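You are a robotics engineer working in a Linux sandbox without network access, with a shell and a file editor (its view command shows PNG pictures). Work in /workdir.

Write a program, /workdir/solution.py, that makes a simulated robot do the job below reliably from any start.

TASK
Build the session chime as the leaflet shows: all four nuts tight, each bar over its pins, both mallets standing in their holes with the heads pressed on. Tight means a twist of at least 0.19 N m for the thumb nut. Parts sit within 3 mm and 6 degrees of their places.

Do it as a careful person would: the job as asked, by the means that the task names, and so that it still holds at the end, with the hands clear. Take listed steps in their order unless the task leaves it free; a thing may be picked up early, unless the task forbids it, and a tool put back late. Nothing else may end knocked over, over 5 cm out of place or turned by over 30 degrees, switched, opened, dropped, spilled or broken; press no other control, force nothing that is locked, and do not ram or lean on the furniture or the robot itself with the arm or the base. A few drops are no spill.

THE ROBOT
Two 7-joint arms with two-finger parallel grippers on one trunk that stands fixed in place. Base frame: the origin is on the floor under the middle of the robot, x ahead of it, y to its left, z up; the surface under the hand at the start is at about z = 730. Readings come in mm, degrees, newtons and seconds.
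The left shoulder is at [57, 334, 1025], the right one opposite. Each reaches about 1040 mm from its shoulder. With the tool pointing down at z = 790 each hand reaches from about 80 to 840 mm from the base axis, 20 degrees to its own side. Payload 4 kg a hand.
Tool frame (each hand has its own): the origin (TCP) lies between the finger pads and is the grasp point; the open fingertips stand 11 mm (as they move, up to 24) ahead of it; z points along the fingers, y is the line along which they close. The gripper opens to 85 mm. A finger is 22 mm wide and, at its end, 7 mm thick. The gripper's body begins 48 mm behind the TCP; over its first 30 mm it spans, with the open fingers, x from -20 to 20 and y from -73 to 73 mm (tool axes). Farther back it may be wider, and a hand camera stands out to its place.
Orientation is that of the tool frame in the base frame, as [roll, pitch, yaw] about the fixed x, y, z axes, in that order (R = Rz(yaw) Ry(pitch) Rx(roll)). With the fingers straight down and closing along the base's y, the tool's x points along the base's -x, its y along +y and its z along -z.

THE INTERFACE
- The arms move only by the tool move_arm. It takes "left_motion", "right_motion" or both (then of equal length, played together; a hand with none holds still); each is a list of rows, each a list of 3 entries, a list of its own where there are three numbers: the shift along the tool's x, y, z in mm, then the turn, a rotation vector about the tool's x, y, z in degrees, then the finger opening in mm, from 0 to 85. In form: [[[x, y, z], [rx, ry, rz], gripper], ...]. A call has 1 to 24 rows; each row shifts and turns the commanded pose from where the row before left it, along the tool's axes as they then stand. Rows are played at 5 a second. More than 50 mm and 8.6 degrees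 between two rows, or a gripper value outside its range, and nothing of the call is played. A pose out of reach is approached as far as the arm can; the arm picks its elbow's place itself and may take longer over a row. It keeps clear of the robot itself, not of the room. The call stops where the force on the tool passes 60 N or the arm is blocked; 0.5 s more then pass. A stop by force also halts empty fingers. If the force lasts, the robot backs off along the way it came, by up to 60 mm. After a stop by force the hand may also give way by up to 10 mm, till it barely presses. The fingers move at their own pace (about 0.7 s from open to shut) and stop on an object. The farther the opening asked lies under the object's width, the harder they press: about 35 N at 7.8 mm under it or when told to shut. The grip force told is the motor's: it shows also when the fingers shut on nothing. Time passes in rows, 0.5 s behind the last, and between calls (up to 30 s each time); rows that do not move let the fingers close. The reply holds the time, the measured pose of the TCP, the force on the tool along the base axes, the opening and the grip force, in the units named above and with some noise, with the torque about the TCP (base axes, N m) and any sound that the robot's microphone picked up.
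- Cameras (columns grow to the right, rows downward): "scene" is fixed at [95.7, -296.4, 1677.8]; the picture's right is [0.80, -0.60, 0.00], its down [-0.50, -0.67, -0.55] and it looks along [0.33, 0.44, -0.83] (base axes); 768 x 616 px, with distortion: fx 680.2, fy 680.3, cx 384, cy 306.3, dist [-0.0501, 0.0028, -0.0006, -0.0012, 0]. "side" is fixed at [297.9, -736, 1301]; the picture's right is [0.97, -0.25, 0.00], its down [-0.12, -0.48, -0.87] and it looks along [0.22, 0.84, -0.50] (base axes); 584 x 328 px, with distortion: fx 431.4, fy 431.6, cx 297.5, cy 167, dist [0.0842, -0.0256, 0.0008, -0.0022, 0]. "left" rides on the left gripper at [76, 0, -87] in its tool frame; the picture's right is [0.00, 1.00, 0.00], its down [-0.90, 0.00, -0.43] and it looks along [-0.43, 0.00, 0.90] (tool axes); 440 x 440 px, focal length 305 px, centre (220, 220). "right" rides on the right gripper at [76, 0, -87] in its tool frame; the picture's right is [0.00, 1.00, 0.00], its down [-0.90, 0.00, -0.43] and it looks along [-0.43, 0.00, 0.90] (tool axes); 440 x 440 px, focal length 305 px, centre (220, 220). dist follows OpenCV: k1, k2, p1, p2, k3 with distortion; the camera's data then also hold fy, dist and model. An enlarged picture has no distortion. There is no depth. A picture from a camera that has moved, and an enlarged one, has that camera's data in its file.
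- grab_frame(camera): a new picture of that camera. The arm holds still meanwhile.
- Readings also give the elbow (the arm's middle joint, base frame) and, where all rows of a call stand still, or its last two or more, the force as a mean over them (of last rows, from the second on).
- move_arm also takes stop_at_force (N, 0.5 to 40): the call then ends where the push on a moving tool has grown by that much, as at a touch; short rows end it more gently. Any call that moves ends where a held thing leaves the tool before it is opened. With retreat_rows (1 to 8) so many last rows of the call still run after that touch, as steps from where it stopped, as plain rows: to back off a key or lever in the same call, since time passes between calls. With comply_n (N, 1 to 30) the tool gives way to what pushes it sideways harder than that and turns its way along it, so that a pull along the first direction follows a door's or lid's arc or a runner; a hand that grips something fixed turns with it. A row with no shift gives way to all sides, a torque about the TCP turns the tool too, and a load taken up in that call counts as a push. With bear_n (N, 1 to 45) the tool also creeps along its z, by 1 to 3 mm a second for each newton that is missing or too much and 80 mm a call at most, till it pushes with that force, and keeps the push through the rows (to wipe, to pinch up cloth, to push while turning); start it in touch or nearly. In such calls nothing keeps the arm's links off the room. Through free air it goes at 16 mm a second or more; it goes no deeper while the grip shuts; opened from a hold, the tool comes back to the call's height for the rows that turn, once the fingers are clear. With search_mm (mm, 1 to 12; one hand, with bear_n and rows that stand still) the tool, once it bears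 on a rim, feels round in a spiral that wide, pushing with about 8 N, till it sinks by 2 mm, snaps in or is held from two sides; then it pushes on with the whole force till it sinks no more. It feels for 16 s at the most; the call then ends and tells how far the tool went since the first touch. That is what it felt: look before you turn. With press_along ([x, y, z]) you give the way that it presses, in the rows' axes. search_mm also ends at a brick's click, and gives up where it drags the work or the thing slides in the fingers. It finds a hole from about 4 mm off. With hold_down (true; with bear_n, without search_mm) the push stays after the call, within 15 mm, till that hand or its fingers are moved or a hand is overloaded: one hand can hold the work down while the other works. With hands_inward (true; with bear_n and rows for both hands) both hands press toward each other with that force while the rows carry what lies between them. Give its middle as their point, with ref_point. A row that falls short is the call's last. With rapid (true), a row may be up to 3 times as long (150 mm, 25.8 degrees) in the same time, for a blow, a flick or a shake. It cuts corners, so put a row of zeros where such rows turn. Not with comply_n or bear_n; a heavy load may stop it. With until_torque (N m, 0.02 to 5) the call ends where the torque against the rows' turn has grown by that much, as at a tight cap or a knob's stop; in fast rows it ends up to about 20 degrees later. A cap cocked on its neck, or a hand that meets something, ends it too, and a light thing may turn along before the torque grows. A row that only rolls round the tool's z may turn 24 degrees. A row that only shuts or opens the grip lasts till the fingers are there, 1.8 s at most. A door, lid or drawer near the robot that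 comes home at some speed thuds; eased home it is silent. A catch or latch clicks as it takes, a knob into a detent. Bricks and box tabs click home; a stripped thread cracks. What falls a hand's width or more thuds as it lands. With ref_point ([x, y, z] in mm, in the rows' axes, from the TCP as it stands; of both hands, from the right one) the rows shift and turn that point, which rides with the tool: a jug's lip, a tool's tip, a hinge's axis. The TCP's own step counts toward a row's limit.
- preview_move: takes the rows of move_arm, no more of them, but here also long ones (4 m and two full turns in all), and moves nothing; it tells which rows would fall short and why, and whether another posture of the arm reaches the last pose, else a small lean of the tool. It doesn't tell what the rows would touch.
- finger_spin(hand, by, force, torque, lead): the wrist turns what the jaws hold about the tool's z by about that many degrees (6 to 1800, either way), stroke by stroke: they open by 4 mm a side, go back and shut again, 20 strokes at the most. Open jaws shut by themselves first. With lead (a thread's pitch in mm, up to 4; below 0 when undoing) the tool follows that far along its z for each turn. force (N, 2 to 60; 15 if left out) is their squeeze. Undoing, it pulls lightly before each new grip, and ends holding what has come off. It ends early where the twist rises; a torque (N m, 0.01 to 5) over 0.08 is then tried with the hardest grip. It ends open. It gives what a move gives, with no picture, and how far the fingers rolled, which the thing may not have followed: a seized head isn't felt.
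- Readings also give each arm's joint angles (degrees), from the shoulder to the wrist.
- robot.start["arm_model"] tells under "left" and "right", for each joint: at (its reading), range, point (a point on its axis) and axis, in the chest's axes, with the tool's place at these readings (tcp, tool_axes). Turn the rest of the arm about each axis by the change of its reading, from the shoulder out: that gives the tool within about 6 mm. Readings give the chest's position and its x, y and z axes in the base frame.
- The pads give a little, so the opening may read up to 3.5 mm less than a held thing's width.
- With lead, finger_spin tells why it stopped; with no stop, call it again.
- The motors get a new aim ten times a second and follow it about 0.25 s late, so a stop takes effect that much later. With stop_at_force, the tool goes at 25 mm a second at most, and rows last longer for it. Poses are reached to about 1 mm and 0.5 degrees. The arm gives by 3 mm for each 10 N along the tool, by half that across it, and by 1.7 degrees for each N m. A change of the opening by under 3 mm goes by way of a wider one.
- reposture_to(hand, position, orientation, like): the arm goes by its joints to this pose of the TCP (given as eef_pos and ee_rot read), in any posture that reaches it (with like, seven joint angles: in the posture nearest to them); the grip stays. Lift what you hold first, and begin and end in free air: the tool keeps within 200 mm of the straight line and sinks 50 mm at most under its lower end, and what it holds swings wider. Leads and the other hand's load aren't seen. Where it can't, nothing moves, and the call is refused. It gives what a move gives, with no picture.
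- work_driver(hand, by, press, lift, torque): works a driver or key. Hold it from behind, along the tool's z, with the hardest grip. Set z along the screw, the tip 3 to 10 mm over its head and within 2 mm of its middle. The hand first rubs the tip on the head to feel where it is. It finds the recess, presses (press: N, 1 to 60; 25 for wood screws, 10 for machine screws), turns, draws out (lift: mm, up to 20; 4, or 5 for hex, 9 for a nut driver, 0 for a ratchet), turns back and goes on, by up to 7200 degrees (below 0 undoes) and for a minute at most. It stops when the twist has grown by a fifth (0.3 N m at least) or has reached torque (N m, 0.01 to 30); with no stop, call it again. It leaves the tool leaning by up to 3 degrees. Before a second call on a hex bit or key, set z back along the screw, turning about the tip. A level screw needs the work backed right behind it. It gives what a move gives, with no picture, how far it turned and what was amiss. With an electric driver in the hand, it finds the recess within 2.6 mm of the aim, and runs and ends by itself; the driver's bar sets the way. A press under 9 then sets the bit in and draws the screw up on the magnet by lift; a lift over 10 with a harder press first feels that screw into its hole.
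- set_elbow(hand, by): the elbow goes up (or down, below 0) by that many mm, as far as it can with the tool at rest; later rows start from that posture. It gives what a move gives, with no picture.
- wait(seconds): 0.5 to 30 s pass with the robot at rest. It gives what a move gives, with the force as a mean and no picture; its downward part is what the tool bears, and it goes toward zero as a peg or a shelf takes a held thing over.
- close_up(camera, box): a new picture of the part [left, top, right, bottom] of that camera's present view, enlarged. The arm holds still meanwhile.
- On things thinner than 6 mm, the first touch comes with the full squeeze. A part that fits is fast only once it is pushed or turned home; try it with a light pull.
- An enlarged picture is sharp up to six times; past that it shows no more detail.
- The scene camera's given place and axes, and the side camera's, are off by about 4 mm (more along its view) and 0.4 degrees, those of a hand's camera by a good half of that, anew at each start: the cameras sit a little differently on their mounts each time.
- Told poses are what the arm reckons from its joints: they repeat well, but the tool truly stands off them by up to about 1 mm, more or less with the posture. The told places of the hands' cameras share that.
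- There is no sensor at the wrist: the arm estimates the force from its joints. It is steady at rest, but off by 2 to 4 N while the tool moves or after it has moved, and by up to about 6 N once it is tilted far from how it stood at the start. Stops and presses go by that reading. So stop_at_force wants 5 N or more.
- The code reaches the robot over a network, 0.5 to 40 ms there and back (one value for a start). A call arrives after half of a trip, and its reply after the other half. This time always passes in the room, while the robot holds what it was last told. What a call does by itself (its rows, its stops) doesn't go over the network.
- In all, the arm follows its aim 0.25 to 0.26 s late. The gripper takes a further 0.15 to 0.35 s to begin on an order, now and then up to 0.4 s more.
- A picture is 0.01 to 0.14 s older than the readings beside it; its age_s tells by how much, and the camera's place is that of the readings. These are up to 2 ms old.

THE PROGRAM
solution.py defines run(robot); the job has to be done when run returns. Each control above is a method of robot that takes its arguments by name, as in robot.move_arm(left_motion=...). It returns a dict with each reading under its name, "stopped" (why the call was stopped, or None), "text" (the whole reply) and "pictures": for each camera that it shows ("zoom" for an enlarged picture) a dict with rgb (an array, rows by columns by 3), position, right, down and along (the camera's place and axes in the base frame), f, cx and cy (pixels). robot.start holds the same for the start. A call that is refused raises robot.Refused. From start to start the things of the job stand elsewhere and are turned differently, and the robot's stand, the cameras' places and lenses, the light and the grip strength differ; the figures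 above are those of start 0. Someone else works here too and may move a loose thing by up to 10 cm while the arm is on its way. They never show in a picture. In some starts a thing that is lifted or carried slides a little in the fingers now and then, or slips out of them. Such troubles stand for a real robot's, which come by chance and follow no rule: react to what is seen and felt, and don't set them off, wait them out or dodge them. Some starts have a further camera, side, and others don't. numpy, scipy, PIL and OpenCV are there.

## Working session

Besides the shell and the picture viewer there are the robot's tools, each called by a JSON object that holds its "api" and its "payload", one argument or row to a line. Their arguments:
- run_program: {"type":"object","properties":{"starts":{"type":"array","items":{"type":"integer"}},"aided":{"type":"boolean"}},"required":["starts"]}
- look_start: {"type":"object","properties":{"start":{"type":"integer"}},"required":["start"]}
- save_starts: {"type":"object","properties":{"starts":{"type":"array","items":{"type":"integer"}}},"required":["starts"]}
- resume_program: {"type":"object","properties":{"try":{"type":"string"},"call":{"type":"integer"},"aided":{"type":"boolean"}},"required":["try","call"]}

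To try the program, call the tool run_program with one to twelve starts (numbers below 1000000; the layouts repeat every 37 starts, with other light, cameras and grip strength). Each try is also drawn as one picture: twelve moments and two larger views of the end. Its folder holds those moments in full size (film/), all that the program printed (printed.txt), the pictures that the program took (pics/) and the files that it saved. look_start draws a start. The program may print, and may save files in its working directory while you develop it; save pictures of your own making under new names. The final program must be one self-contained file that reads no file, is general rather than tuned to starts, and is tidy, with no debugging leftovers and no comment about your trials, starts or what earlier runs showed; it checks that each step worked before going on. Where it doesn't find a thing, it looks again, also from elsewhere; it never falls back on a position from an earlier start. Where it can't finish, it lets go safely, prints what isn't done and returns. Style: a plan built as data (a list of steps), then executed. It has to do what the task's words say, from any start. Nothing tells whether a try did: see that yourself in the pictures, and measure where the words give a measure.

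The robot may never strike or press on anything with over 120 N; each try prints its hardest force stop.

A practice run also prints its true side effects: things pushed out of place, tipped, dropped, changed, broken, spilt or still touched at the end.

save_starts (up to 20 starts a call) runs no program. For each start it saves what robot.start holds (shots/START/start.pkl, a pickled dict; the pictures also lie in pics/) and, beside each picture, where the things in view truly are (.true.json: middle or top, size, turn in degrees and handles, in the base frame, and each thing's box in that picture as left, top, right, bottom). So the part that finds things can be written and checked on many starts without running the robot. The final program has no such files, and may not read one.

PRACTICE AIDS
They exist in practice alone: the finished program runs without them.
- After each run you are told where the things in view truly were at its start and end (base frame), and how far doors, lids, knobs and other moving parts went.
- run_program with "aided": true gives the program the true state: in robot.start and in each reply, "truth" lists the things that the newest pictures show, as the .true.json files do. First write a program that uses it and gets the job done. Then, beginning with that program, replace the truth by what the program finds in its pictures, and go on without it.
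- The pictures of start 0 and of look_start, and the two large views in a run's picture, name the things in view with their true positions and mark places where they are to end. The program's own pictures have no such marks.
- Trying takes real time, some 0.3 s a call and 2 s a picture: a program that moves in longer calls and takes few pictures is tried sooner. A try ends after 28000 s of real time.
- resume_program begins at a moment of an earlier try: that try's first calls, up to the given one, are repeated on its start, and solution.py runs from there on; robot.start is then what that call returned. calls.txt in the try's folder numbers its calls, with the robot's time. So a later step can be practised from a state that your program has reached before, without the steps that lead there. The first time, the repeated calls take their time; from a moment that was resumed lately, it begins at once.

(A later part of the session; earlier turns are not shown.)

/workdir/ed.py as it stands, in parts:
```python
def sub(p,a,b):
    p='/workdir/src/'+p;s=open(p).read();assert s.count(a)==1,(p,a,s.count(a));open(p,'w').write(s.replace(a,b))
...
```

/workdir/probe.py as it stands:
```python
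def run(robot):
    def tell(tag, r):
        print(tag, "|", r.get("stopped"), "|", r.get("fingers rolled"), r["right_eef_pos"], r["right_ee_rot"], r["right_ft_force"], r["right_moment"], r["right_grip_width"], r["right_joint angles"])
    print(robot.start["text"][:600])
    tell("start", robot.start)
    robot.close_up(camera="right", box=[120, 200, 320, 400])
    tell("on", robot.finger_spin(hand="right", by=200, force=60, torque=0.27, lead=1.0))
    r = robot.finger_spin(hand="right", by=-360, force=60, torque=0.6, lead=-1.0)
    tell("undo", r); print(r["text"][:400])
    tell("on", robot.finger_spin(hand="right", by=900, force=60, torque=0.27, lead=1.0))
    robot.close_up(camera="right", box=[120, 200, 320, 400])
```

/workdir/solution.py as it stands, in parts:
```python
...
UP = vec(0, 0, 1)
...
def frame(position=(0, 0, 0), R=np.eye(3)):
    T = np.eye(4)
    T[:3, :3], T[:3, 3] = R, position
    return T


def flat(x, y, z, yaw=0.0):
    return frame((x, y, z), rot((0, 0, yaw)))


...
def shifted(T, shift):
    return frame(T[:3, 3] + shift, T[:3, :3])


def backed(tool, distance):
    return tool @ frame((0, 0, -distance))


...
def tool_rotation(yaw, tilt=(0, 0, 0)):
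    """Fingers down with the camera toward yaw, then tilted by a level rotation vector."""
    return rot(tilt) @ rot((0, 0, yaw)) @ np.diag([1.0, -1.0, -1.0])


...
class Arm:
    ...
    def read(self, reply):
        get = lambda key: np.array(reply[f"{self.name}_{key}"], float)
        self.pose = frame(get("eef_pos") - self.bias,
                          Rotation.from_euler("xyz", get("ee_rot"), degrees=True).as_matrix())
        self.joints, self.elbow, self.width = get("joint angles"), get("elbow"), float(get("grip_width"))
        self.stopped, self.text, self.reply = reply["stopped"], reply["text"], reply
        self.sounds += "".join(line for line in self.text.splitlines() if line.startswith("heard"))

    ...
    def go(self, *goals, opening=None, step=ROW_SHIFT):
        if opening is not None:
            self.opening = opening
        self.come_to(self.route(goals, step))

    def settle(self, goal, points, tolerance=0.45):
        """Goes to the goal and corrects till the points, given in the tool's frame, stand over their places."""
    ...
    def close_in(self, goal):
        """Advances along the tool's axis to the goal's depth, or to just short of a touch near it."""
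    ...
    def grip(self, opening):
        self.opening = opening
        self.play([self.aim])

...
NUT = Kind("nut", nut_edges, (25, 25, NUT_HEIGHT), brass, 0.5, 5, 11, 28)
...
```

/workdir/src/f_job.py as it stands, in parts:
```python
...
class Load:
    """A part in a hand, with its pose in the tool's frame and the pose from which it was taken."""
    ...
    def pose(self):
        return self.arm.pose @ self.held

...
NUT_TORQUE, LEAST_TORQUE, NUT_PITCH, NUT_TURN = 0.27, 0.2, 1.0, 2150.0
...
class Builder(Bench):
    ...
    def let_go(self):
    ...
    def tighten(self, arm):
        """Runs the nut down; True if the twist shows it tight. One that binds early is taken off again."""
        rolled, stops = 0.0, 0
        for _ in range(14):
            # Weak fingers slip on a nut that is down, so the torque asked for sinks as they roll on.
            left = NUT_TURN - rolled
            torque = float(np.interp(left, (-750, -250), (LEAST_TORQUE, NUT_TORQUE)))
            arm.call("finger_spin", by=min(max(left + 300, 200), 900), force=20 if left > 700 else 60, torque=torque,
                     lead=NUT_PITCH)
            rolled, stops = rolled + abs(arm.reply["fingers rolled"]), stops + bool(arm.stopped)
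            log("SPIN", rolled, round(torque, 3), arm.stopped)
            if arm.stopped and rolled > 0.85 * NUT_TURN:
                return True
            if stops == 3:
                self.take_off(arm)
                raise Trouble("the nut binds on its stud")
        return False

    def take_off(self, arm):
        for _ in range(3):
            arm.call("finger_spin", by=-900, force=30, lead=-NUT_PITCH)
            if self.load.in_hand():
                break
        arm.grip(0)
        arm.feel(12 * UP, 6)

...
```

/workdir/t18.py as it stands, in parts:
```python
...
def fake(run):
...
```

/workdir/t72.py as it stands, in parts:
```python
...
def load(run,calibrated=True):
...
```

View /workdir/v/m033.png

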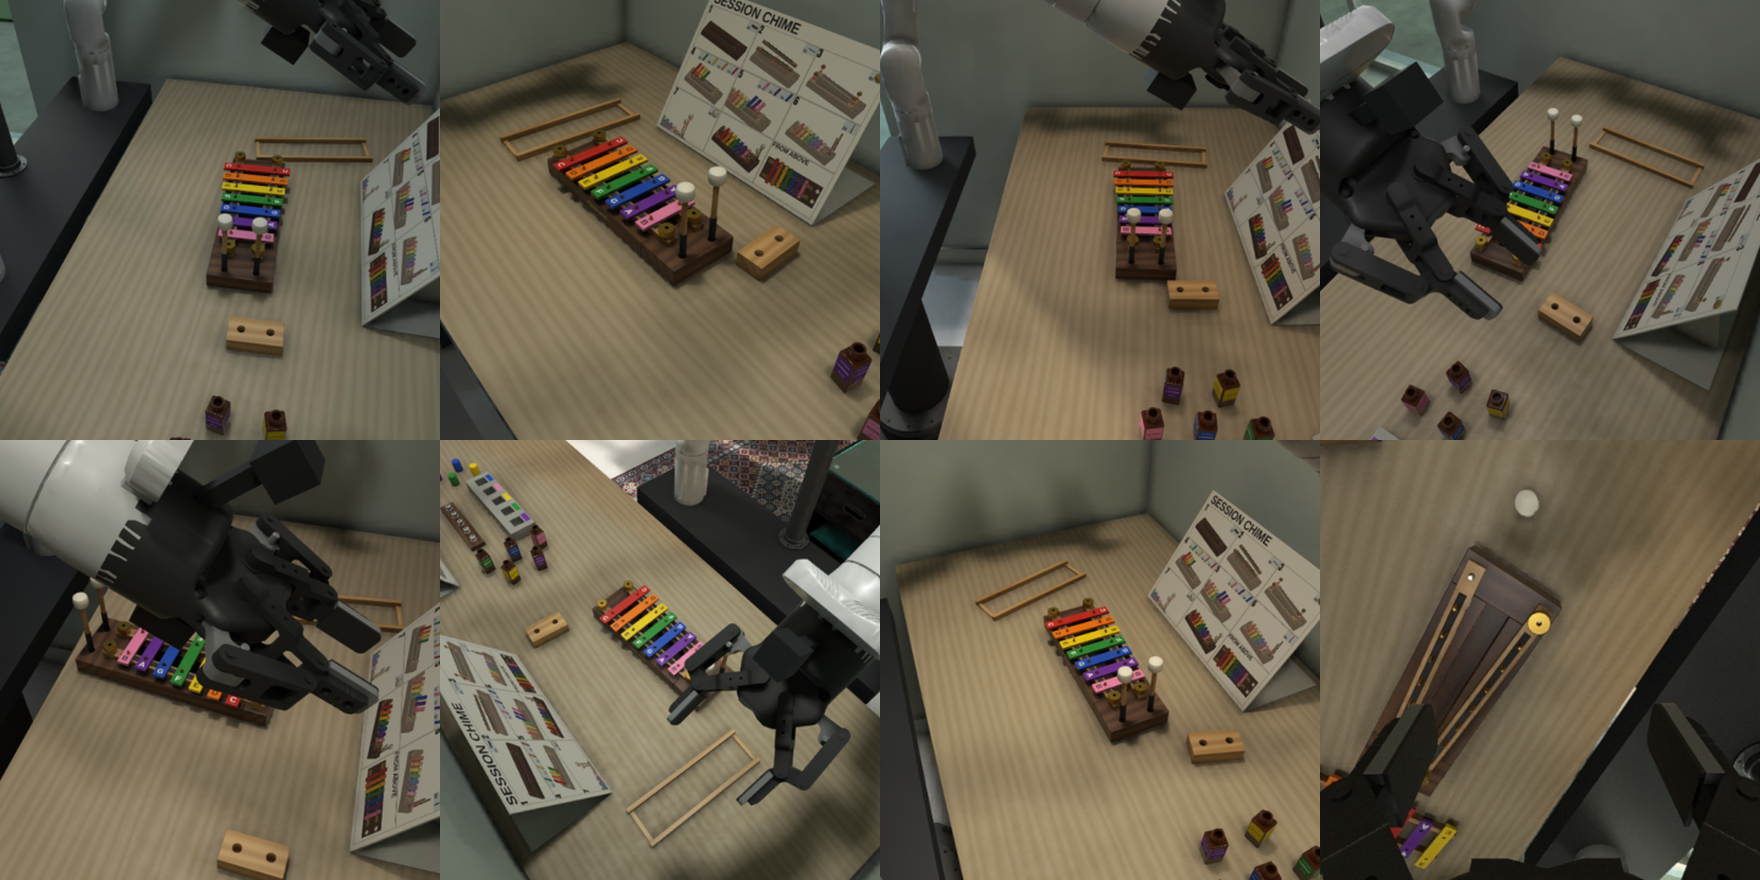

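{"api": "resume_program", "payload": {
  "try": "033_start52017",
  "call": 177,
  "aided": false
}}

```text
start 52017: the program ran to its end; ended at 812 s after 5 calls; force stops 0; side effects: chime nut3 is still touched; picture: runs/034_start52017/film.png
truly, at the start (base frame, mm): sound box middle [440.0, 74.0, 758.0], turned 81.0 degrees; pin rail middle [624.0, 123.0, 743.0], turned -91.0 degrees; pin rail middle [705.0, 170.0, 743.0], turned 101.0 degrees; red bar middle [445.0, 401.0, 747.0], turned -10.0 degrees; orange bar middle [569.0, 379.0, 747.0], turned -10.0 degrees; yellow bar middle [362.0, 416.0, 747.0], turned -10.0 degrees; green bar middle [610.0, 371.0, 747.0], turned -10.0 degrees; blue bar middle [486.0, 394.0, 747.0], turned -10.0 degrees; purple bar middle [403.0, 408.0, 747.0], turned -10.0 degrees; pink bar middle [870.0, 363.0, 733.0], turned -179.0 degrees; mallet stick middle [624.0, -187.0, 809.0], turned 117.0 degrees; mallet stick middle [668.0, -164.0, 809.0], turned 117.0 degrees; thumb nut middle [464.0, -241.0, 737.0], turned 94.0 degrees; thumb nut middle [627.0, -86.0, 737.0], turned -130.0 degrees; thumb nut middle [747.0, -154.0, 737.0], turned -155.0 degrees; thumb nut middle [509.0, -319.0, 737.0], turned 166.0 degrees
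truly, at the end (base frame, mm): sound box middle [440.0, 74.0, 758.0], turned 81.0 degrees; pin rail middle [402.0, 61.0, 779.0], turned -102.0 degrees; pin rail middle [472.0, 50.0, 779.0], turned 84.0 degrees; red bar middle [445.0, 401.0, 747.0], turned -10.0 degrees; orange bar middle [569.0, 379.0, 747.0], turned -10.0 degrees; yellow bar middle [362.0, 416.0, 747.0], turned -10.0 degrees; green bar middle [610.0, 371.0, 747.0], turned -10.0 degrees; blue bar middle [486.0, 394.0, 747.0], turned -10.0 degrees; purple bar middle [403.0, 408.0, 747.0], turned -10.0 degrees; pink bar middle [870.0, 363.0, 733.0], turned -179.0 degrees; mallet stick middle [624.0, -187.0, 809.0], turned 117.0 degrees; mallet stick middle [668.0, -164.0, 809.0], turned 117.0 degrees; thumb nut middle [487.0, 195.0, 785.0], turned 66.0 degrees; thumb nut middle [432.0, 204.0, 785.0], turned -170.0 degrees; thumb nut middle [747.0, -154.0, 737.0], turned -155.0 degrees; thumb nut middle [371.0, -82.0, 788.0], turned -58.0 degrees
time_s: 805.6
left_eef_pos: [714.9, 420.2, 1283.6]
left_ee_rot: [179.9, -59.9, 0.3]
left_ft_force: [-0.7, 3.6, -2.7]
left_mean force: [-0.46, 3.48, -2.54]
left_moment: [-0.11, -0.48, -0.53]
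left_grip_width: 45.1
left_grasp_force: 0.1
left_joint angles: [-12.1, 11.3, 1.4, 78.5, -21.8, 32.8, 25.0]
left_elbow: [140.0, 353.0, 1437.0]
right_eef_pos: [369.6, -82.9, 820.1]
right_ee_rot: [-178.2, -1.5, -43.2]
right_ft_force: [-0.7, -0.4, 0.2]
right_mean force: [-0.19, -0.06, -0.06]
right_moment: [0.08, 0.16, -0.04]
right_grip_width: 0.0
right_grasp_force: 31.2
right_joint angles: [52.0, 30.3, 17.3, 11
start | the grip shut on nothing | 530.0 [369.6, -82.9, 820.1] [-178.2, -1.5, -43.2] [-0.7, -0.4, 0.2] [0.08, 0.16, -0.04] 0.0 [52.0, 30.3, 17.3, 116.6, -13.9, 32.9, -68.7]
on | the jaws are shut, and hold nothing | 0.0 [369.6, -82.9, 820.1] [-178.2, -1.5, -43.2] [-0.6, 0.2, 0.1] [-0.01, 0.18, -0.03] 0.0 [52.0, 30.3, 17.3, 116.6, -13.9, 32.9, -68.7]
undo | the jaws are shut, and hold nothing | 0.0 [369.6, -82.9, 820.1] [-178.2, -1.5, -43.2] [-1.0, 0.3, 0.4] [-0.08, 0.12, 0.0] 0.0 [52.0, 30.3, 17.3, 116.6, -13.9, 32.9, -68.7]
time_s: 809.6
left_eef_pos: [714.9, 420.2, 1283.6]
left_ee_rot: [179.9, -59.9, 0.3]
left_ft_force: [-0.2, 3.3, -2.4]
left_mean force: [-0.09, 3.58, -2.54]
left_moment: [-0.1, -0.39, -0.48]
left_grip_width: 45.1
left_grasp_force: 0.1
left_joint angles: [-12.1, 11.3, 1.4, 78.5, -21.8, 32.8, 25.0]
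left_elbow: [140.0, 353.0, 1437.0]
right_eef_pos: [369.6, -82.9, 820.1]
right_ee_rot: [-178.2, -1.5, -43
on | the jaws are shut, and hold nothing | 0.0 [369.6, -82.9, 820.1] [-178.2, -1.5, -43.2] [-0.9, 0.0, 0.2] [-0.03, 0.09, 0.02] 0.0 [52.0, 30.3, 17.3, 116.6, -13.9, 32.9, -68.7]
```

```bash
cd /workdir; cp solution.py probe.py; cp final_v11.py solution.py
```

```text
(no output)
```

```bash
cd /workdir; cat > /tmp/e.py <<'E'
from ed import *
sub('f_job.py','''        rolled, stops = 0.0, 0
        for _ in range(14):''','''        rolled, stops, tool = 0.0, 0, arm.aim.copy()
        for _ in range(14):''')
sub('f_job.py','''            rolled, stops = rolled + abs(arm.reply["fingers rolled"]), stops + bool(arm.stopped)
''','''            before, rolled = rolled, rolled + abs(arm.reply["fingers rolled"])
            if arm.width < NUT.grip - 5:
                self.regrip(arm, shifted(tool, -NUT_PITCH * min(before, NUT_TURN) / 360 * UP))
                continue
            stops += bool(arm.stopped)
''')
sub('f_job.py','''    def take_off(self, arm):
''','''    def regrip(self, arm, tool):
        """Brings fingers that have ridden up off the nut back round it."""
        arm.go(shifted(arm.aim, 8 * UP))
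        arm.grip(NUT.release)
        arm.settle(backed(tool, NUT.depth + 14), [(0, 0, 20)], 0.45)
        arm.close_in(tool)

    def take_off(self, arm):
''')
E
PYTHONPATH=. python3 /tmp/e.py; ./fin; cp solution.py final_v12.py; diff final_v11.py final_v12.py; cp final_v11.py solution.py; grep -n "^class Arm" -A42 final_v12.py; grep -n "def close_in" -A12 final_v12.py; grep -n "def settle" -A14 final_v12.py;  grep -n "def grip" -A8 final_v12.py | head -12; grep -n "^NUT\b\|^NUT =" -A3 final_v12.py; grep -h -B4 -m1 "SPIN" runs/030_start77/printed.txt | cut -c1-220; ls shots | head -3
```

```text
2429 lines
2351c2351
<         rolled, stops = 0.0, 0
---
>         rolled, stops, tool = 0.0, 0, arm.aim.copy()
2358c2358,2362
<             rolled, stops = rolled + abs(arm.reply["fingers rolled"]), stops + bool(arm.stopped)
---
>             before, rolled = rolled, rolled + abs(arm.reply["fingers rolled"])
>             if arm.width < NUT.grip - 5:
>                 self.regrip(arm, shifted(tool, -NUT_PITCH * min(before, NUT_TURN) / 360 * UP))
>                 continue
>             stops += bool(arm.stopped)
2364a2369,2375
> 
>     def regrip(self, arm, tool):
>         """Brings fingers that have ridden up off the nut back round it."""
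>         arm.go(shifted(arm.aim, 8 * UP))
>         arm.grip(NUT.release)
>         arm.settle(backed(tool, NUT.depth + 14), [(0, 0, 20)], 0.45)
>         arm.close_in(tool)
196:class Arm:
197-    def __init__(self, robot, name):
198-        self.robot, self.name = robot, name
199-        start = robot.start
200-        model = start["arm_model"][name]
201-        chest = frame(start["chest position"], np.array(start["chest axes"]).T)
202-        self.shoulder = apply(chest, model["point"][1])
203-        self.side = 1 if name == "left" else -1
204-        self.ready = frame((500, 334 * self.side, 1080), tool_rotation(0))
205-        self.rest = frame((715, 420 * self.side, 1285), tool_rotation(0, lean(0, 60)))
206-        self.bias, self.sounds = np.zeros(3), ""
207-        self.read(start)
208-        self.aim = self.pose.copy()
209-        self.opening = 85.0
210-        self.told_mount = inv(self.pose) @ camera_frame(start["pictures"][name])
211-        self.focal = start["pictures"][name]["f"]
212-        self.mount_error, self.table_tone = np.eye(4), None
213-        self.setbacks = []
214-
215-    def read(self, reply):
216-        get = lambda key: np.array(reply[f"{self.name}_{key}"], float)
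217-        self.pose = frame(get("eef_pos") - self.bias,
218-                          Rotation.from_euler("xyz", get("ee_rot"), degrees=True).as_matrix())
219-        self.joints, self.elbow, self.width = get("joint angles"), get("elbow"), float(get("grip_width"))
220-        self.stopped, self.text, self.reply = reply["stopped"], reply["text"], reply
221-        self.sounds += "".join(line for line in self.text.splitlines() if line.startswith("heard"))
222-
223-    def send(self, control, **arguments):
224-        try:
225-            self.read(getattr(self.robot, control)(**arguments))
226-        except self.robot.Refused as refusal:
227-            raise Trouble(f"{control} was refused: {refusal}") from refusal
228-
229-    @property
230-    def position(self):
231-        return self.pose[:3, 3]
232-
233-    def correct(self, error):
234-        """Takes a measured error out of the arm's readings."""
235-        self.bias = self.bias + error
236-        self.pose, self.aim = shifted(self.pose, -error), shifted(self.aim, -error)
237-
238-    def resting(self):
352:    def close_in(self, goal):
353-        """Advances along the tool's axis to the goal's depth, or to just short of a touch near it."""
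354-        short = lambda: (goal[:3, 3] - self.position) @ goal[:3, 2]
355-        for _ in range(3):
356-            if short() > 0.7 and self.feel(short() * goal[:3, 2], step=3):
357-                if short() > 2.5:
358-                    raise Trouble("the fingers met something on the way in")
359-                self.go(backed(self.aim, 1.2))
360-                return
361-
362-    def grip(self, opening):
363-        self.opening = opening
364-        self.play([self.aim])
335:    def settle(self, goal, points, tolerance=0.45):
336-        """Goes to the goal and corrects till the points, given in the tool's frame, stand over their places."""
337-        self.go(goal, step=15)
338-        for attempt in range(6):
339-            miss = (apply(goal, points) - apply(self.pose, points))
340-            turn = rotvec(goal[:3, :3] @ self.pose[:3, :3].T)
341-            askew = attempt < 3 and abs(turn[2]) > 0.3 and np.linalg.norm(miss[0, :2] - miss[-1, :2]) > 2 * tolerance
342-            if np.linalg.norm(miss.mean(0)[:2]) < tolerance and not askew:
343-                return
344-            aim = frame(self.aim[:3, 3] + 0.8 * miss.mean(0), rot(0.8 * turn[2] * askew * UP) @ self.aim[:3, :3])
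345-            self.come_to([shifted(aim, 2 * UP), aim, aim])
346-
347-    def feel(self, shift, force=7.0, step=2.0):
348-        """Moves slowly by the shift; True if the hand touched something on the way."""
349-        goal = shifted(self.aim, shift)
362:    def grip(self, opening):
363-        self.opening = opening
364-        self.play([self.aim])
365-
366-    def call(self, control, **arguments):
367-        self.send(control, hand=self.name, **arguments)
368-        self.aim = self.pose.copy()
369-
370-    def raise_elbow(self):
--
1557:def grippable(arm, part, obstacles):
1558-    grips = (Grip(arm, part, *way) for _, *way in approaches(arm, part, 0))
905:NUT = Kind("nut", nut_edges, (25, 25, NUT_HEIGHT), brass, 0.5, 5, 11, 28)
906-STICK = Kind("stick", stick_edges, (11, 11, STICK_LENGTH), black, 0.5, 26, 44, grip=8.7)
907-HEAD = Kind("head", head_edges, (26.6, 26.6, HEAD_HEIGHT), coloured(0.3, -0.1, -0.24), 0.33, 9, 18, 28)
908-KIT = {RAIL: 2, NUT: 4, **dict.fromkeys(BARS, 1), STICK: 2, HEAD: 2}
0
1
10
```

```bash
cd /workdir; sed -i 's/rolled, stops, tool = 0.0, 0, arm.aim.copy()/rolled, stops, tool = 0.0, 0, arm.pose.copy()/' src/f_job.py; ./fin; cp solution.py final_v12.py; python3 - <<'E'
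import pickle, numpy as np, final_v12 as S
print('release',S.NUT.release,'depth',S.NUT.depth,'grip',S.NUT.grip, {k:v for k,v in vars(S.NUT).items() if isinstance(v,(int,float))})
st=pickle.load(open('shots/0/start.pkl','rb'))
def plain(x):
    if isinstance(x,dict): return {k:plain(v) for k,v in x.items() if k!='rgb'}
    if isinstance(x,(list,tuple,np.ndarray)): return [plain(v) for v in x]
    return x.item() if isinstance(x,np.generic) else x
extra=plain({'arm_model':st['arm_model'],'pictures':{'right':st['pictures']['right']},'chest position':st['chest position'],'chest axes':st['chest axes']})
open('solution.py','a').write('''

EXTRA = %r
class Replay:
    def __init__(self, robot):
        self.robot = robot
        self.start = {**EXTRA, **robot.start, "pictures": EXTRA["pictures"]}
        self.fake = [{**self.start, "right_grip_width": 33.0, "stopped": None, "fingers rolled": 900.0}, self.start]
    def __getattr__(self, name):
        return getattr(self.robot, name)
    def finger_spin(self, **a):
        r = self.fake.pop(0) if self.fake else self.robot.finger_spin(**a)
        print(a, r["stopped"], r["fingers rolled"], r["right_eef_pos"], r["right_grip_width"], r["time_s"])
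        return r

def run(robot):
    arm = Arm(Replay(robot), "right")
    arm.opening = 0
    arm.pose = frame((370.3, -82.3, 794.0), tool_rotation(0)) @ flat(0, 0, 0, 0)
    arm.pose[:3, :3] = Rotation.from_euler("xyz", (180, 0, -43.2), degrees=True).as_matrix()
    builder = Builder.__new__(Builder)
    builder.load = Load(arm, NUT, np.eye(4), np.eye(4))
    print("tight", builder.tighten(arm))
    builder.let_go()
''' % extra)
E
python3 -c "import solution"
```

```text
2429 lines
release 37 depth 11 grip 25 {'sure': 0.5, 'waist': 5, 'depth': 11, 'rights': 28, 'length': 25, 'width': 25, 'height': 15.0, 'round': True, 'grip': 25, 'release': 37, 'band': 10}
```

{"api": "resume_program", "payload": {
  "try": "033_start52017",
  "call": 177,
  "aided": false
}}

```text
start 52017: the program crashed; ended at 813 s after 5 calls; force stops 0; side effects: chime rail0 is still touched; picture: runs/035_start52017/film.png
truly, at the start (base frame, mm): sound box middle [440.0, 74.0, 758.0], turned 81.0 degrees; pin rail middle [624.0, 123.0, 743.0], turned -91.0 degrees; pin rail middle [705.0, 170.0, 743.0], turned 101.0 degrees; red bar middle [445.0, 401.0, 747.0], turned -10.0 degrees; orange bar middle [569.0, 379.0, 747.0], turned -10.0 degrees; yellow bar middle [362.0, 416.0, 747.0], turned -10.0 degrees; green bar middle [610.0, 371.0, 747.0], turned -10.0 degrees; blue bar middle [486.0, 394.0, 747.0], turned -10.0 degrees; purple bar middle [403.0, 408.0, 747.0], turned -10.0 degrees; pink bar middle [870.0, 363.0, 733.0], turned -179.0 degrees; mallet stick middle [624.0, -187.0, 809.0], turned 117.0 degrees; mallet stick middle [668.0, -164.0, 809.0], turned 117.0 degrees; thumb nut middle [464.0, -241.0, 737.0], turned 94.0 degrees; thumb nut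 middle [627.0, -86.0, 737.0], turned -130.0 degrees; thumb nut middle [747.0, -154.0, 737.0], turned -155.0 degrees; thumb nut middle [509.0, -319.0, 737.0], turned 166.0 degrees
truly, at the end (base frame, mm): sound box middle [440.0, 74.0, 758.0], turned 81.0 degrees; pin rail middle [402.0, 61.0, 779.0], turned -102.0 degrees; pin rail middle [472.0, 50.0, 779.0], turned 84.0 degrees; red bar middle [445.0, 401.0, 747.0], turned -10.0 degrees; orange bar middle [569.0, 379.0, 747.0], turned -10.0 degrees; yellow bar middle [362.0, 416.0, 747.0], turned -10.0 degrees; green bar middle [610.0, 371.0, 747.0], turned -10.0 degrees; blue bar middle [486.0, 394.0, 747.0], turned -10.0 degrees; purple bar middle [403.0, 408.0, 747.0], turned -10.0 degrees; pink bar middle [870.0, 363.0, 733.0], turned -179.0 degrees; mallet stick middle [624.0, -187.0, 809.0], turned 117.0 degrees; mallet stick middle [668.0, -164.0, 809.0], turned 117.0 degrees; thumb nut middle [487.0, 195.0, 785.0], turned 66.0 degrees; thumb nut middle [747.0, -154.0, 737.0], turned -155.0 degrees; thumb nut middle [371.0, -82.0, 788.0], turned -58.0 degrees; mallet head middle [704.0, -349.0, 741.0], turned 63.0 degrees
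{'hand': 'right', 'by': 900, 'force': 20, 'torque': 0.27, 'lead': 1.0} None 900.0 [369.6, -82.9, 820.1] 33.0 805.6
{'hand': 'right', 'by': 900, 'force': 20, 'torque': 0.27, 'lead': 1.0} the grip shut on nothing 530.0 [369.6, -82.9, 820.1] 0.0 805.6
Traceback (most recent call last):
  File "solution.py", line 2451, in run
    print("tight", builder.tighten(arm))
                   ~~~~~~~~~~~~~~~^^^^^
  File "solution.py", line 2360, in tighten
    self.regrip(arm, shifted(tool, -NUT_PITCH * min(before, NUT_TURN) / 360 * UP))
    ~~~~~~~~~~~^^^^^^^^^^^^^^^^^^^^^^^^^^^^^^^^^^^^^^^^^^^^^^^^^^^^^^^^^^^^^^^^^^^
  File "solution.py", line 2375, in regrip
    arm.close_in(tool)
    ~~~~~~~~~~~~^^^^^^
  File "solution.py", line 358, in close_in
    raise Trouble("the fingers met something on the way in")
<run_path>.Trouble: the fingers met something on the way in
```

```bash
cd /workdir; cp final_v11.py solution.py; python3 - <<'E'
from PIL import Image
import glob
M=Image.new('RGB',(1760,440))
fs=[f for s in (31340,90210) for f in sorted(glob.glob(f'runs/033_start{s}/pics/*.png'))[-2:]]
for i,f in enumerate(fs): M.paste(Image.open(f).convert('RGB').resize((440,440)),(i*440,0))
M.save('v/m2.png')
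E
```

```text
(no output)
```

View /workdir/v/m2.png

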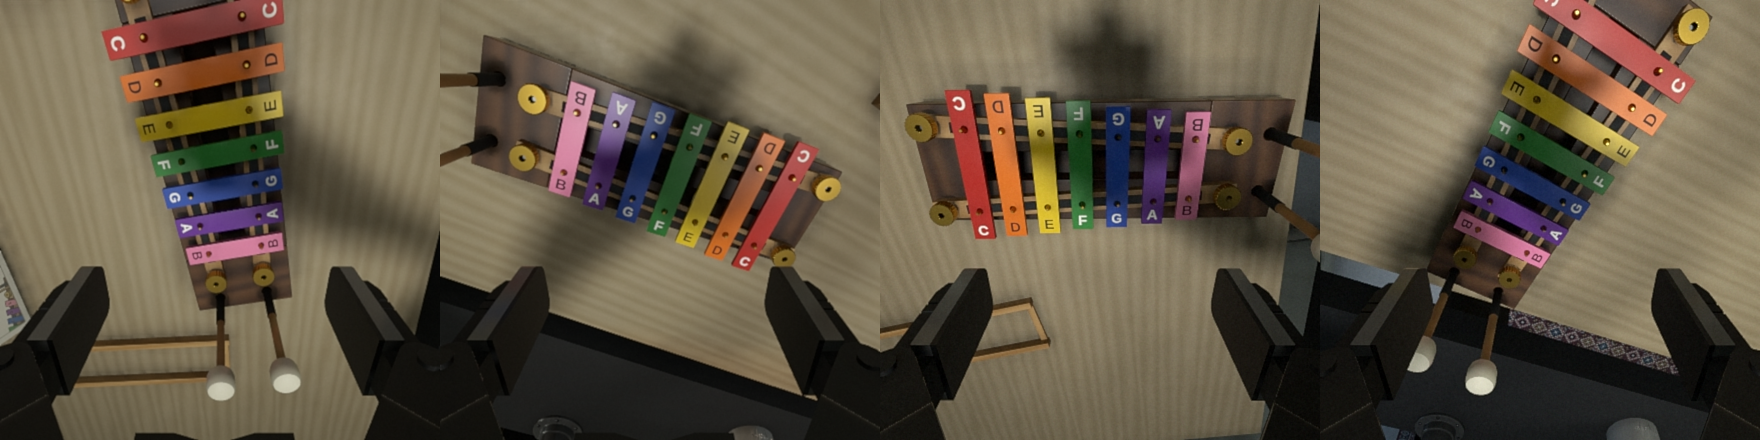

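```bash
cd /workdir; python3 - <<'E'
import json,glob,pickle,numpy as np, final_v12 as S
from scipy.spatial.transform import Rotation
fs=[f for f in sorted(glob.glob('runs/033_start52017/pics/*.json')) if 195<int(f.split('/')[-1][:3])<224]
for f in fs:
    j=json.load(open(f)); print(f[-14:],j['position'])
last=json.load(open(fs[-1]))
entry=S.STUD_HEIGHT-S.RAIL_HEIGHT
z=last['position'][2]-87-33+entry-2
print('entry',entry,'tcp at start of spin',z)
st=pickle.load(open('shots/0/start.pkl','rb'))
def plain(x):
    if isinstance(x,dict): return {k:plain(v) for k,v in x.items() if k!='rgb'}
    if isinstance(x,(list,tuple,np.ndarray)): return [plain(v) for v in x]
    return x.item() if isinstance(x,np.generic) else x
extra=plain({'arm_model':st['arm_model'],'pictures':{'right':st['pictures']['right']},'chest position':st['chest position'],'chest axes':st['chest axes']})
open('solution.py','w').write(open('final_v12.py').read()+'''

EXTRA = %r
class Replay:
    def __init__(self, robot):
        self.robot = robot
        self.start = {**EXTRA, **robot.start, "pictures": EXTRA["pictures"]}
        self.fake = [{**self.start, "right_grip_width": 33.0, "stopped": None, "fingers rolled": 900.0}, self.start]
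    def __getattr__(self, name):
        return getattr(self.robot, name)
    def finger_spin(self, **a):
        r = self.fake.pop(0) if self.fake else self.robot.finger_spin(**a)
        print(a, r["stopped"], r["fingers rolled"], r["right_eef_pos"], r["right_grip_width"], r["time_s"])
        return r

def run(robot):
    arm = Arm(Replay(robot), "right")
    arm.opening = 0
    arm.pose = frame((370.3, -82.3, %f), Rotation.from_euler("xyz", (180, 0, -43.2), degrees=True).as_matrix())
    builder = Builder.__new__(Builder)
    builder.load = Load(arm, NUT, np.eye(4), np.eye(4))
    print("tight", builder.tighten(arm))
    builder.let_go()
''' % (extra, z))
E
python3 -c "import solution"
```

```text
/196_zoom.json [564.6, -371.2, 844.4]
/200_zoom.json [564.6, -371.3, 874.8]
/202_zoom.json [382.4, -8.6, 926.2]
entry 8.0 tcp at start of spin 812.2
```

{"api": "resume_program", "payload": {
  "try": "033_start52017",
  "call": 177,
  "aided": false
}}

```text
start 52017: the program ran to its end; ended at 906 s after 9 calls; force stops 0; side effects: none; picture: runs/036_start52017/film.png
truly, at the start (base frame, mm): sound box middle [440.0, 74.0, 758.0], turned 81.0 degrees; pin rail middle [624.0, 123.0, 743.0], turned -91.0 degrees; pin rail middle [705.0, 170.0, 743.0], turned 101.0 degrees; red bar middle [445.0, 401.0, 747.0], turned -10.0 degrees; orange bar middle [569.0, 379.0, 747.0], turned -10.0 degrees; yellow bar middle [362.0, 416.0, 747.0], turned -10.0 degrees; green bar middle [610.0, 371.0, 747.0], turned -10.0 degrees; blue bar middle [486.0, 394.0, 747.0], turned -10.0 degrees; purple bar middle [403.0, 408.0, 747.0], turned -10.0 degrees; pink bar middle [870.0, 363.0, 733.0], turned -179.0 degrees; mallet stick middle [624.0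, -187.0, 809.0], turned 117.0 degrees; mallet stick middle [668.0, -164.0, 809.0], turned 117.0 degrees; thumb nut middle [464.0, -241.0, 737.0], turned 94.0 degrees; thumb nut middle [627.0, -86.0, 737.0], turned -130.0 degrees; thumb nut middle [747.0, -154.0, 737.0], turned -155.0 degrees; thumb nut middle [509.0, -319.0, 737.0], turned 166.0 degrees
truly, at the end (base frame, mm): sound box middle [440.0, 74.0, 758.0], turned 81.0 degrees; pin rail middle [402.0, 61.0, 779.0], turned -102.0 degrees; pin rail middle [472.0, 49.0, 779.0], turned 84.0 degrees; red bar middle [445.0, 401.0, 747.0], turned -10.0 degrees; orange bar middle [569.0, 379.0, 747.0], turned -10.0 degrees; yellow bar middle [362.0, 416.0, 747.0], turned -10.0 degrees; green bar middle [610.0, 371.0, 747.0], turned -10.0 degrees; blue bar middle [486.0, 394.0, 747.0], turned -10.0 degrees; purple bar middle [403.0, 408.0, 747.0], turned -10.0 degrees; pink bar middle [870.0, 363.0, 733.0], turned -179.0 degrees; mallet stick middle [624.0, -187.0, 809.0], turned 117.0 degrees; mallet stick middle [668.0, -164.0, 809.0], turned 117.0 degrees; thumb nut middle [487.0, 195.0, 785.0], turned 66.0 degrees; thumb nut middle [747.0, -154.0, 737.0], turned -155.0 degrees; thumb nut middle [371.0, -82.0, 785.0], turned 11.0 degrees; mallet head middle [704.0, -349.0, 741.0], turned 63.0 degrees
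{'hand': 'right', 'by': 900, 'force': 20, 'torque': 0.27, 'lead': 1.0} None 900.0 [369.6, -82.9, 820.1] 33.0 805.6
{'hand': 'right', 'by': 900, 'force': 20, 'torque': 0.27, 'lead': 1.0} the grip shut on nothing 530.0 [369.6, -82.9, 820.1] 0.0 805.6
{'hand': 'right', 'by': 900, 'force': 20, 'torque': 0.27, 'lead': 1.0} None 860.0 [371.1, -82.0, 806.9] 37.1 873.3
{'hand': 'right', 'by': 200, 'force': 60, 'torque': 0.27, 'lead': 1.0} the twist at the wrist rose to the torque asked for 143.0 [370.8, -81.7, 806.5] 36.5 902.0
tight True
```

```bash
cd /workdir; cp solution.py test_regrip.py; cp final_v11.py solution.py
```

```text
(no output)
```

```bash
cd /workdir; ./fin; cmp solution.py final_v12.py && echo "is v12"; diff final_v11.py solution.py; python3 unused.py solution.py; awk 'length>120' solution.py; grep -n "Replay\|EXTRA\|open(\|pickle\|truth\|log(\|dump" solution.py; mkdir -p /tmp/chk && cp solution.py /tmp/chk/ && (cd /tmp/chk && python3 -c "import solution; print(solution.run)"); tail -14 solution.py
```

```text
2429 lines
is v12
2351c2351
<         rolled, stops = 0.0, 0
---
>         rolled, stops, tool = 0.0, 0, arm.pose.copy()
2358c2358,2362
<             rolled, stops = rolled + abs(arm.reply["fingers rolled"]), stops + bool(arm.stopped)
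---
>             before, rolled = rolled, rolled + abs(arm.reply["fingers rolled"])
>             if arm.width < NUT.grip - 5:
>                 self.regrip(arm, shifted(tool, -NUT_PITCH * min(before, NUT_TURN) / 360 * UP))
>                 continue
>             stops += bool(arm.stopped)
2364a2369,2375
> 
>     def regrip(self, arm, tool):
>         """Brings fingers that have ridden up off the nut back round it."""
>         arm.go(shifted(arm.aim, 8 * UP))
>         arm.grip(NUT.release)
>         arm.settle(backed(tool, NUT.depth + 14), [(0, 0, 20)], 0.45)
>         arm.close_in(tool)
unused local leaflet_edges _eye
unused local pad_edges _eye
unused def run
undefined set()
433:        self.tone = np.log(self.rgb.astype(np.float32) + 14)
<function run at 0x7faacfe09e40>
            views = self.find_box_again(self.nearest_arm(self.box.middle))
        return [step for step in plan if step.kind in BARS and not self.seated(step.title, views)]


def run(robot):
    builder = Builder(robot)
    if builder.get_ready():
        plan = make_plan(builder.box.pose)
        undone = builder.work_through(plan) or builder.work_through(builder.review(plan))
        undone += [f"{title} may not be tight" for title, tight in builder.tight.items() if not tight]
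        print("Not done: " + ", ".join(undone) if undone else "The chime is built.")
    else:
        print("Not done: the whole chime, as its box was not found.")
    builder.withdraw()
```

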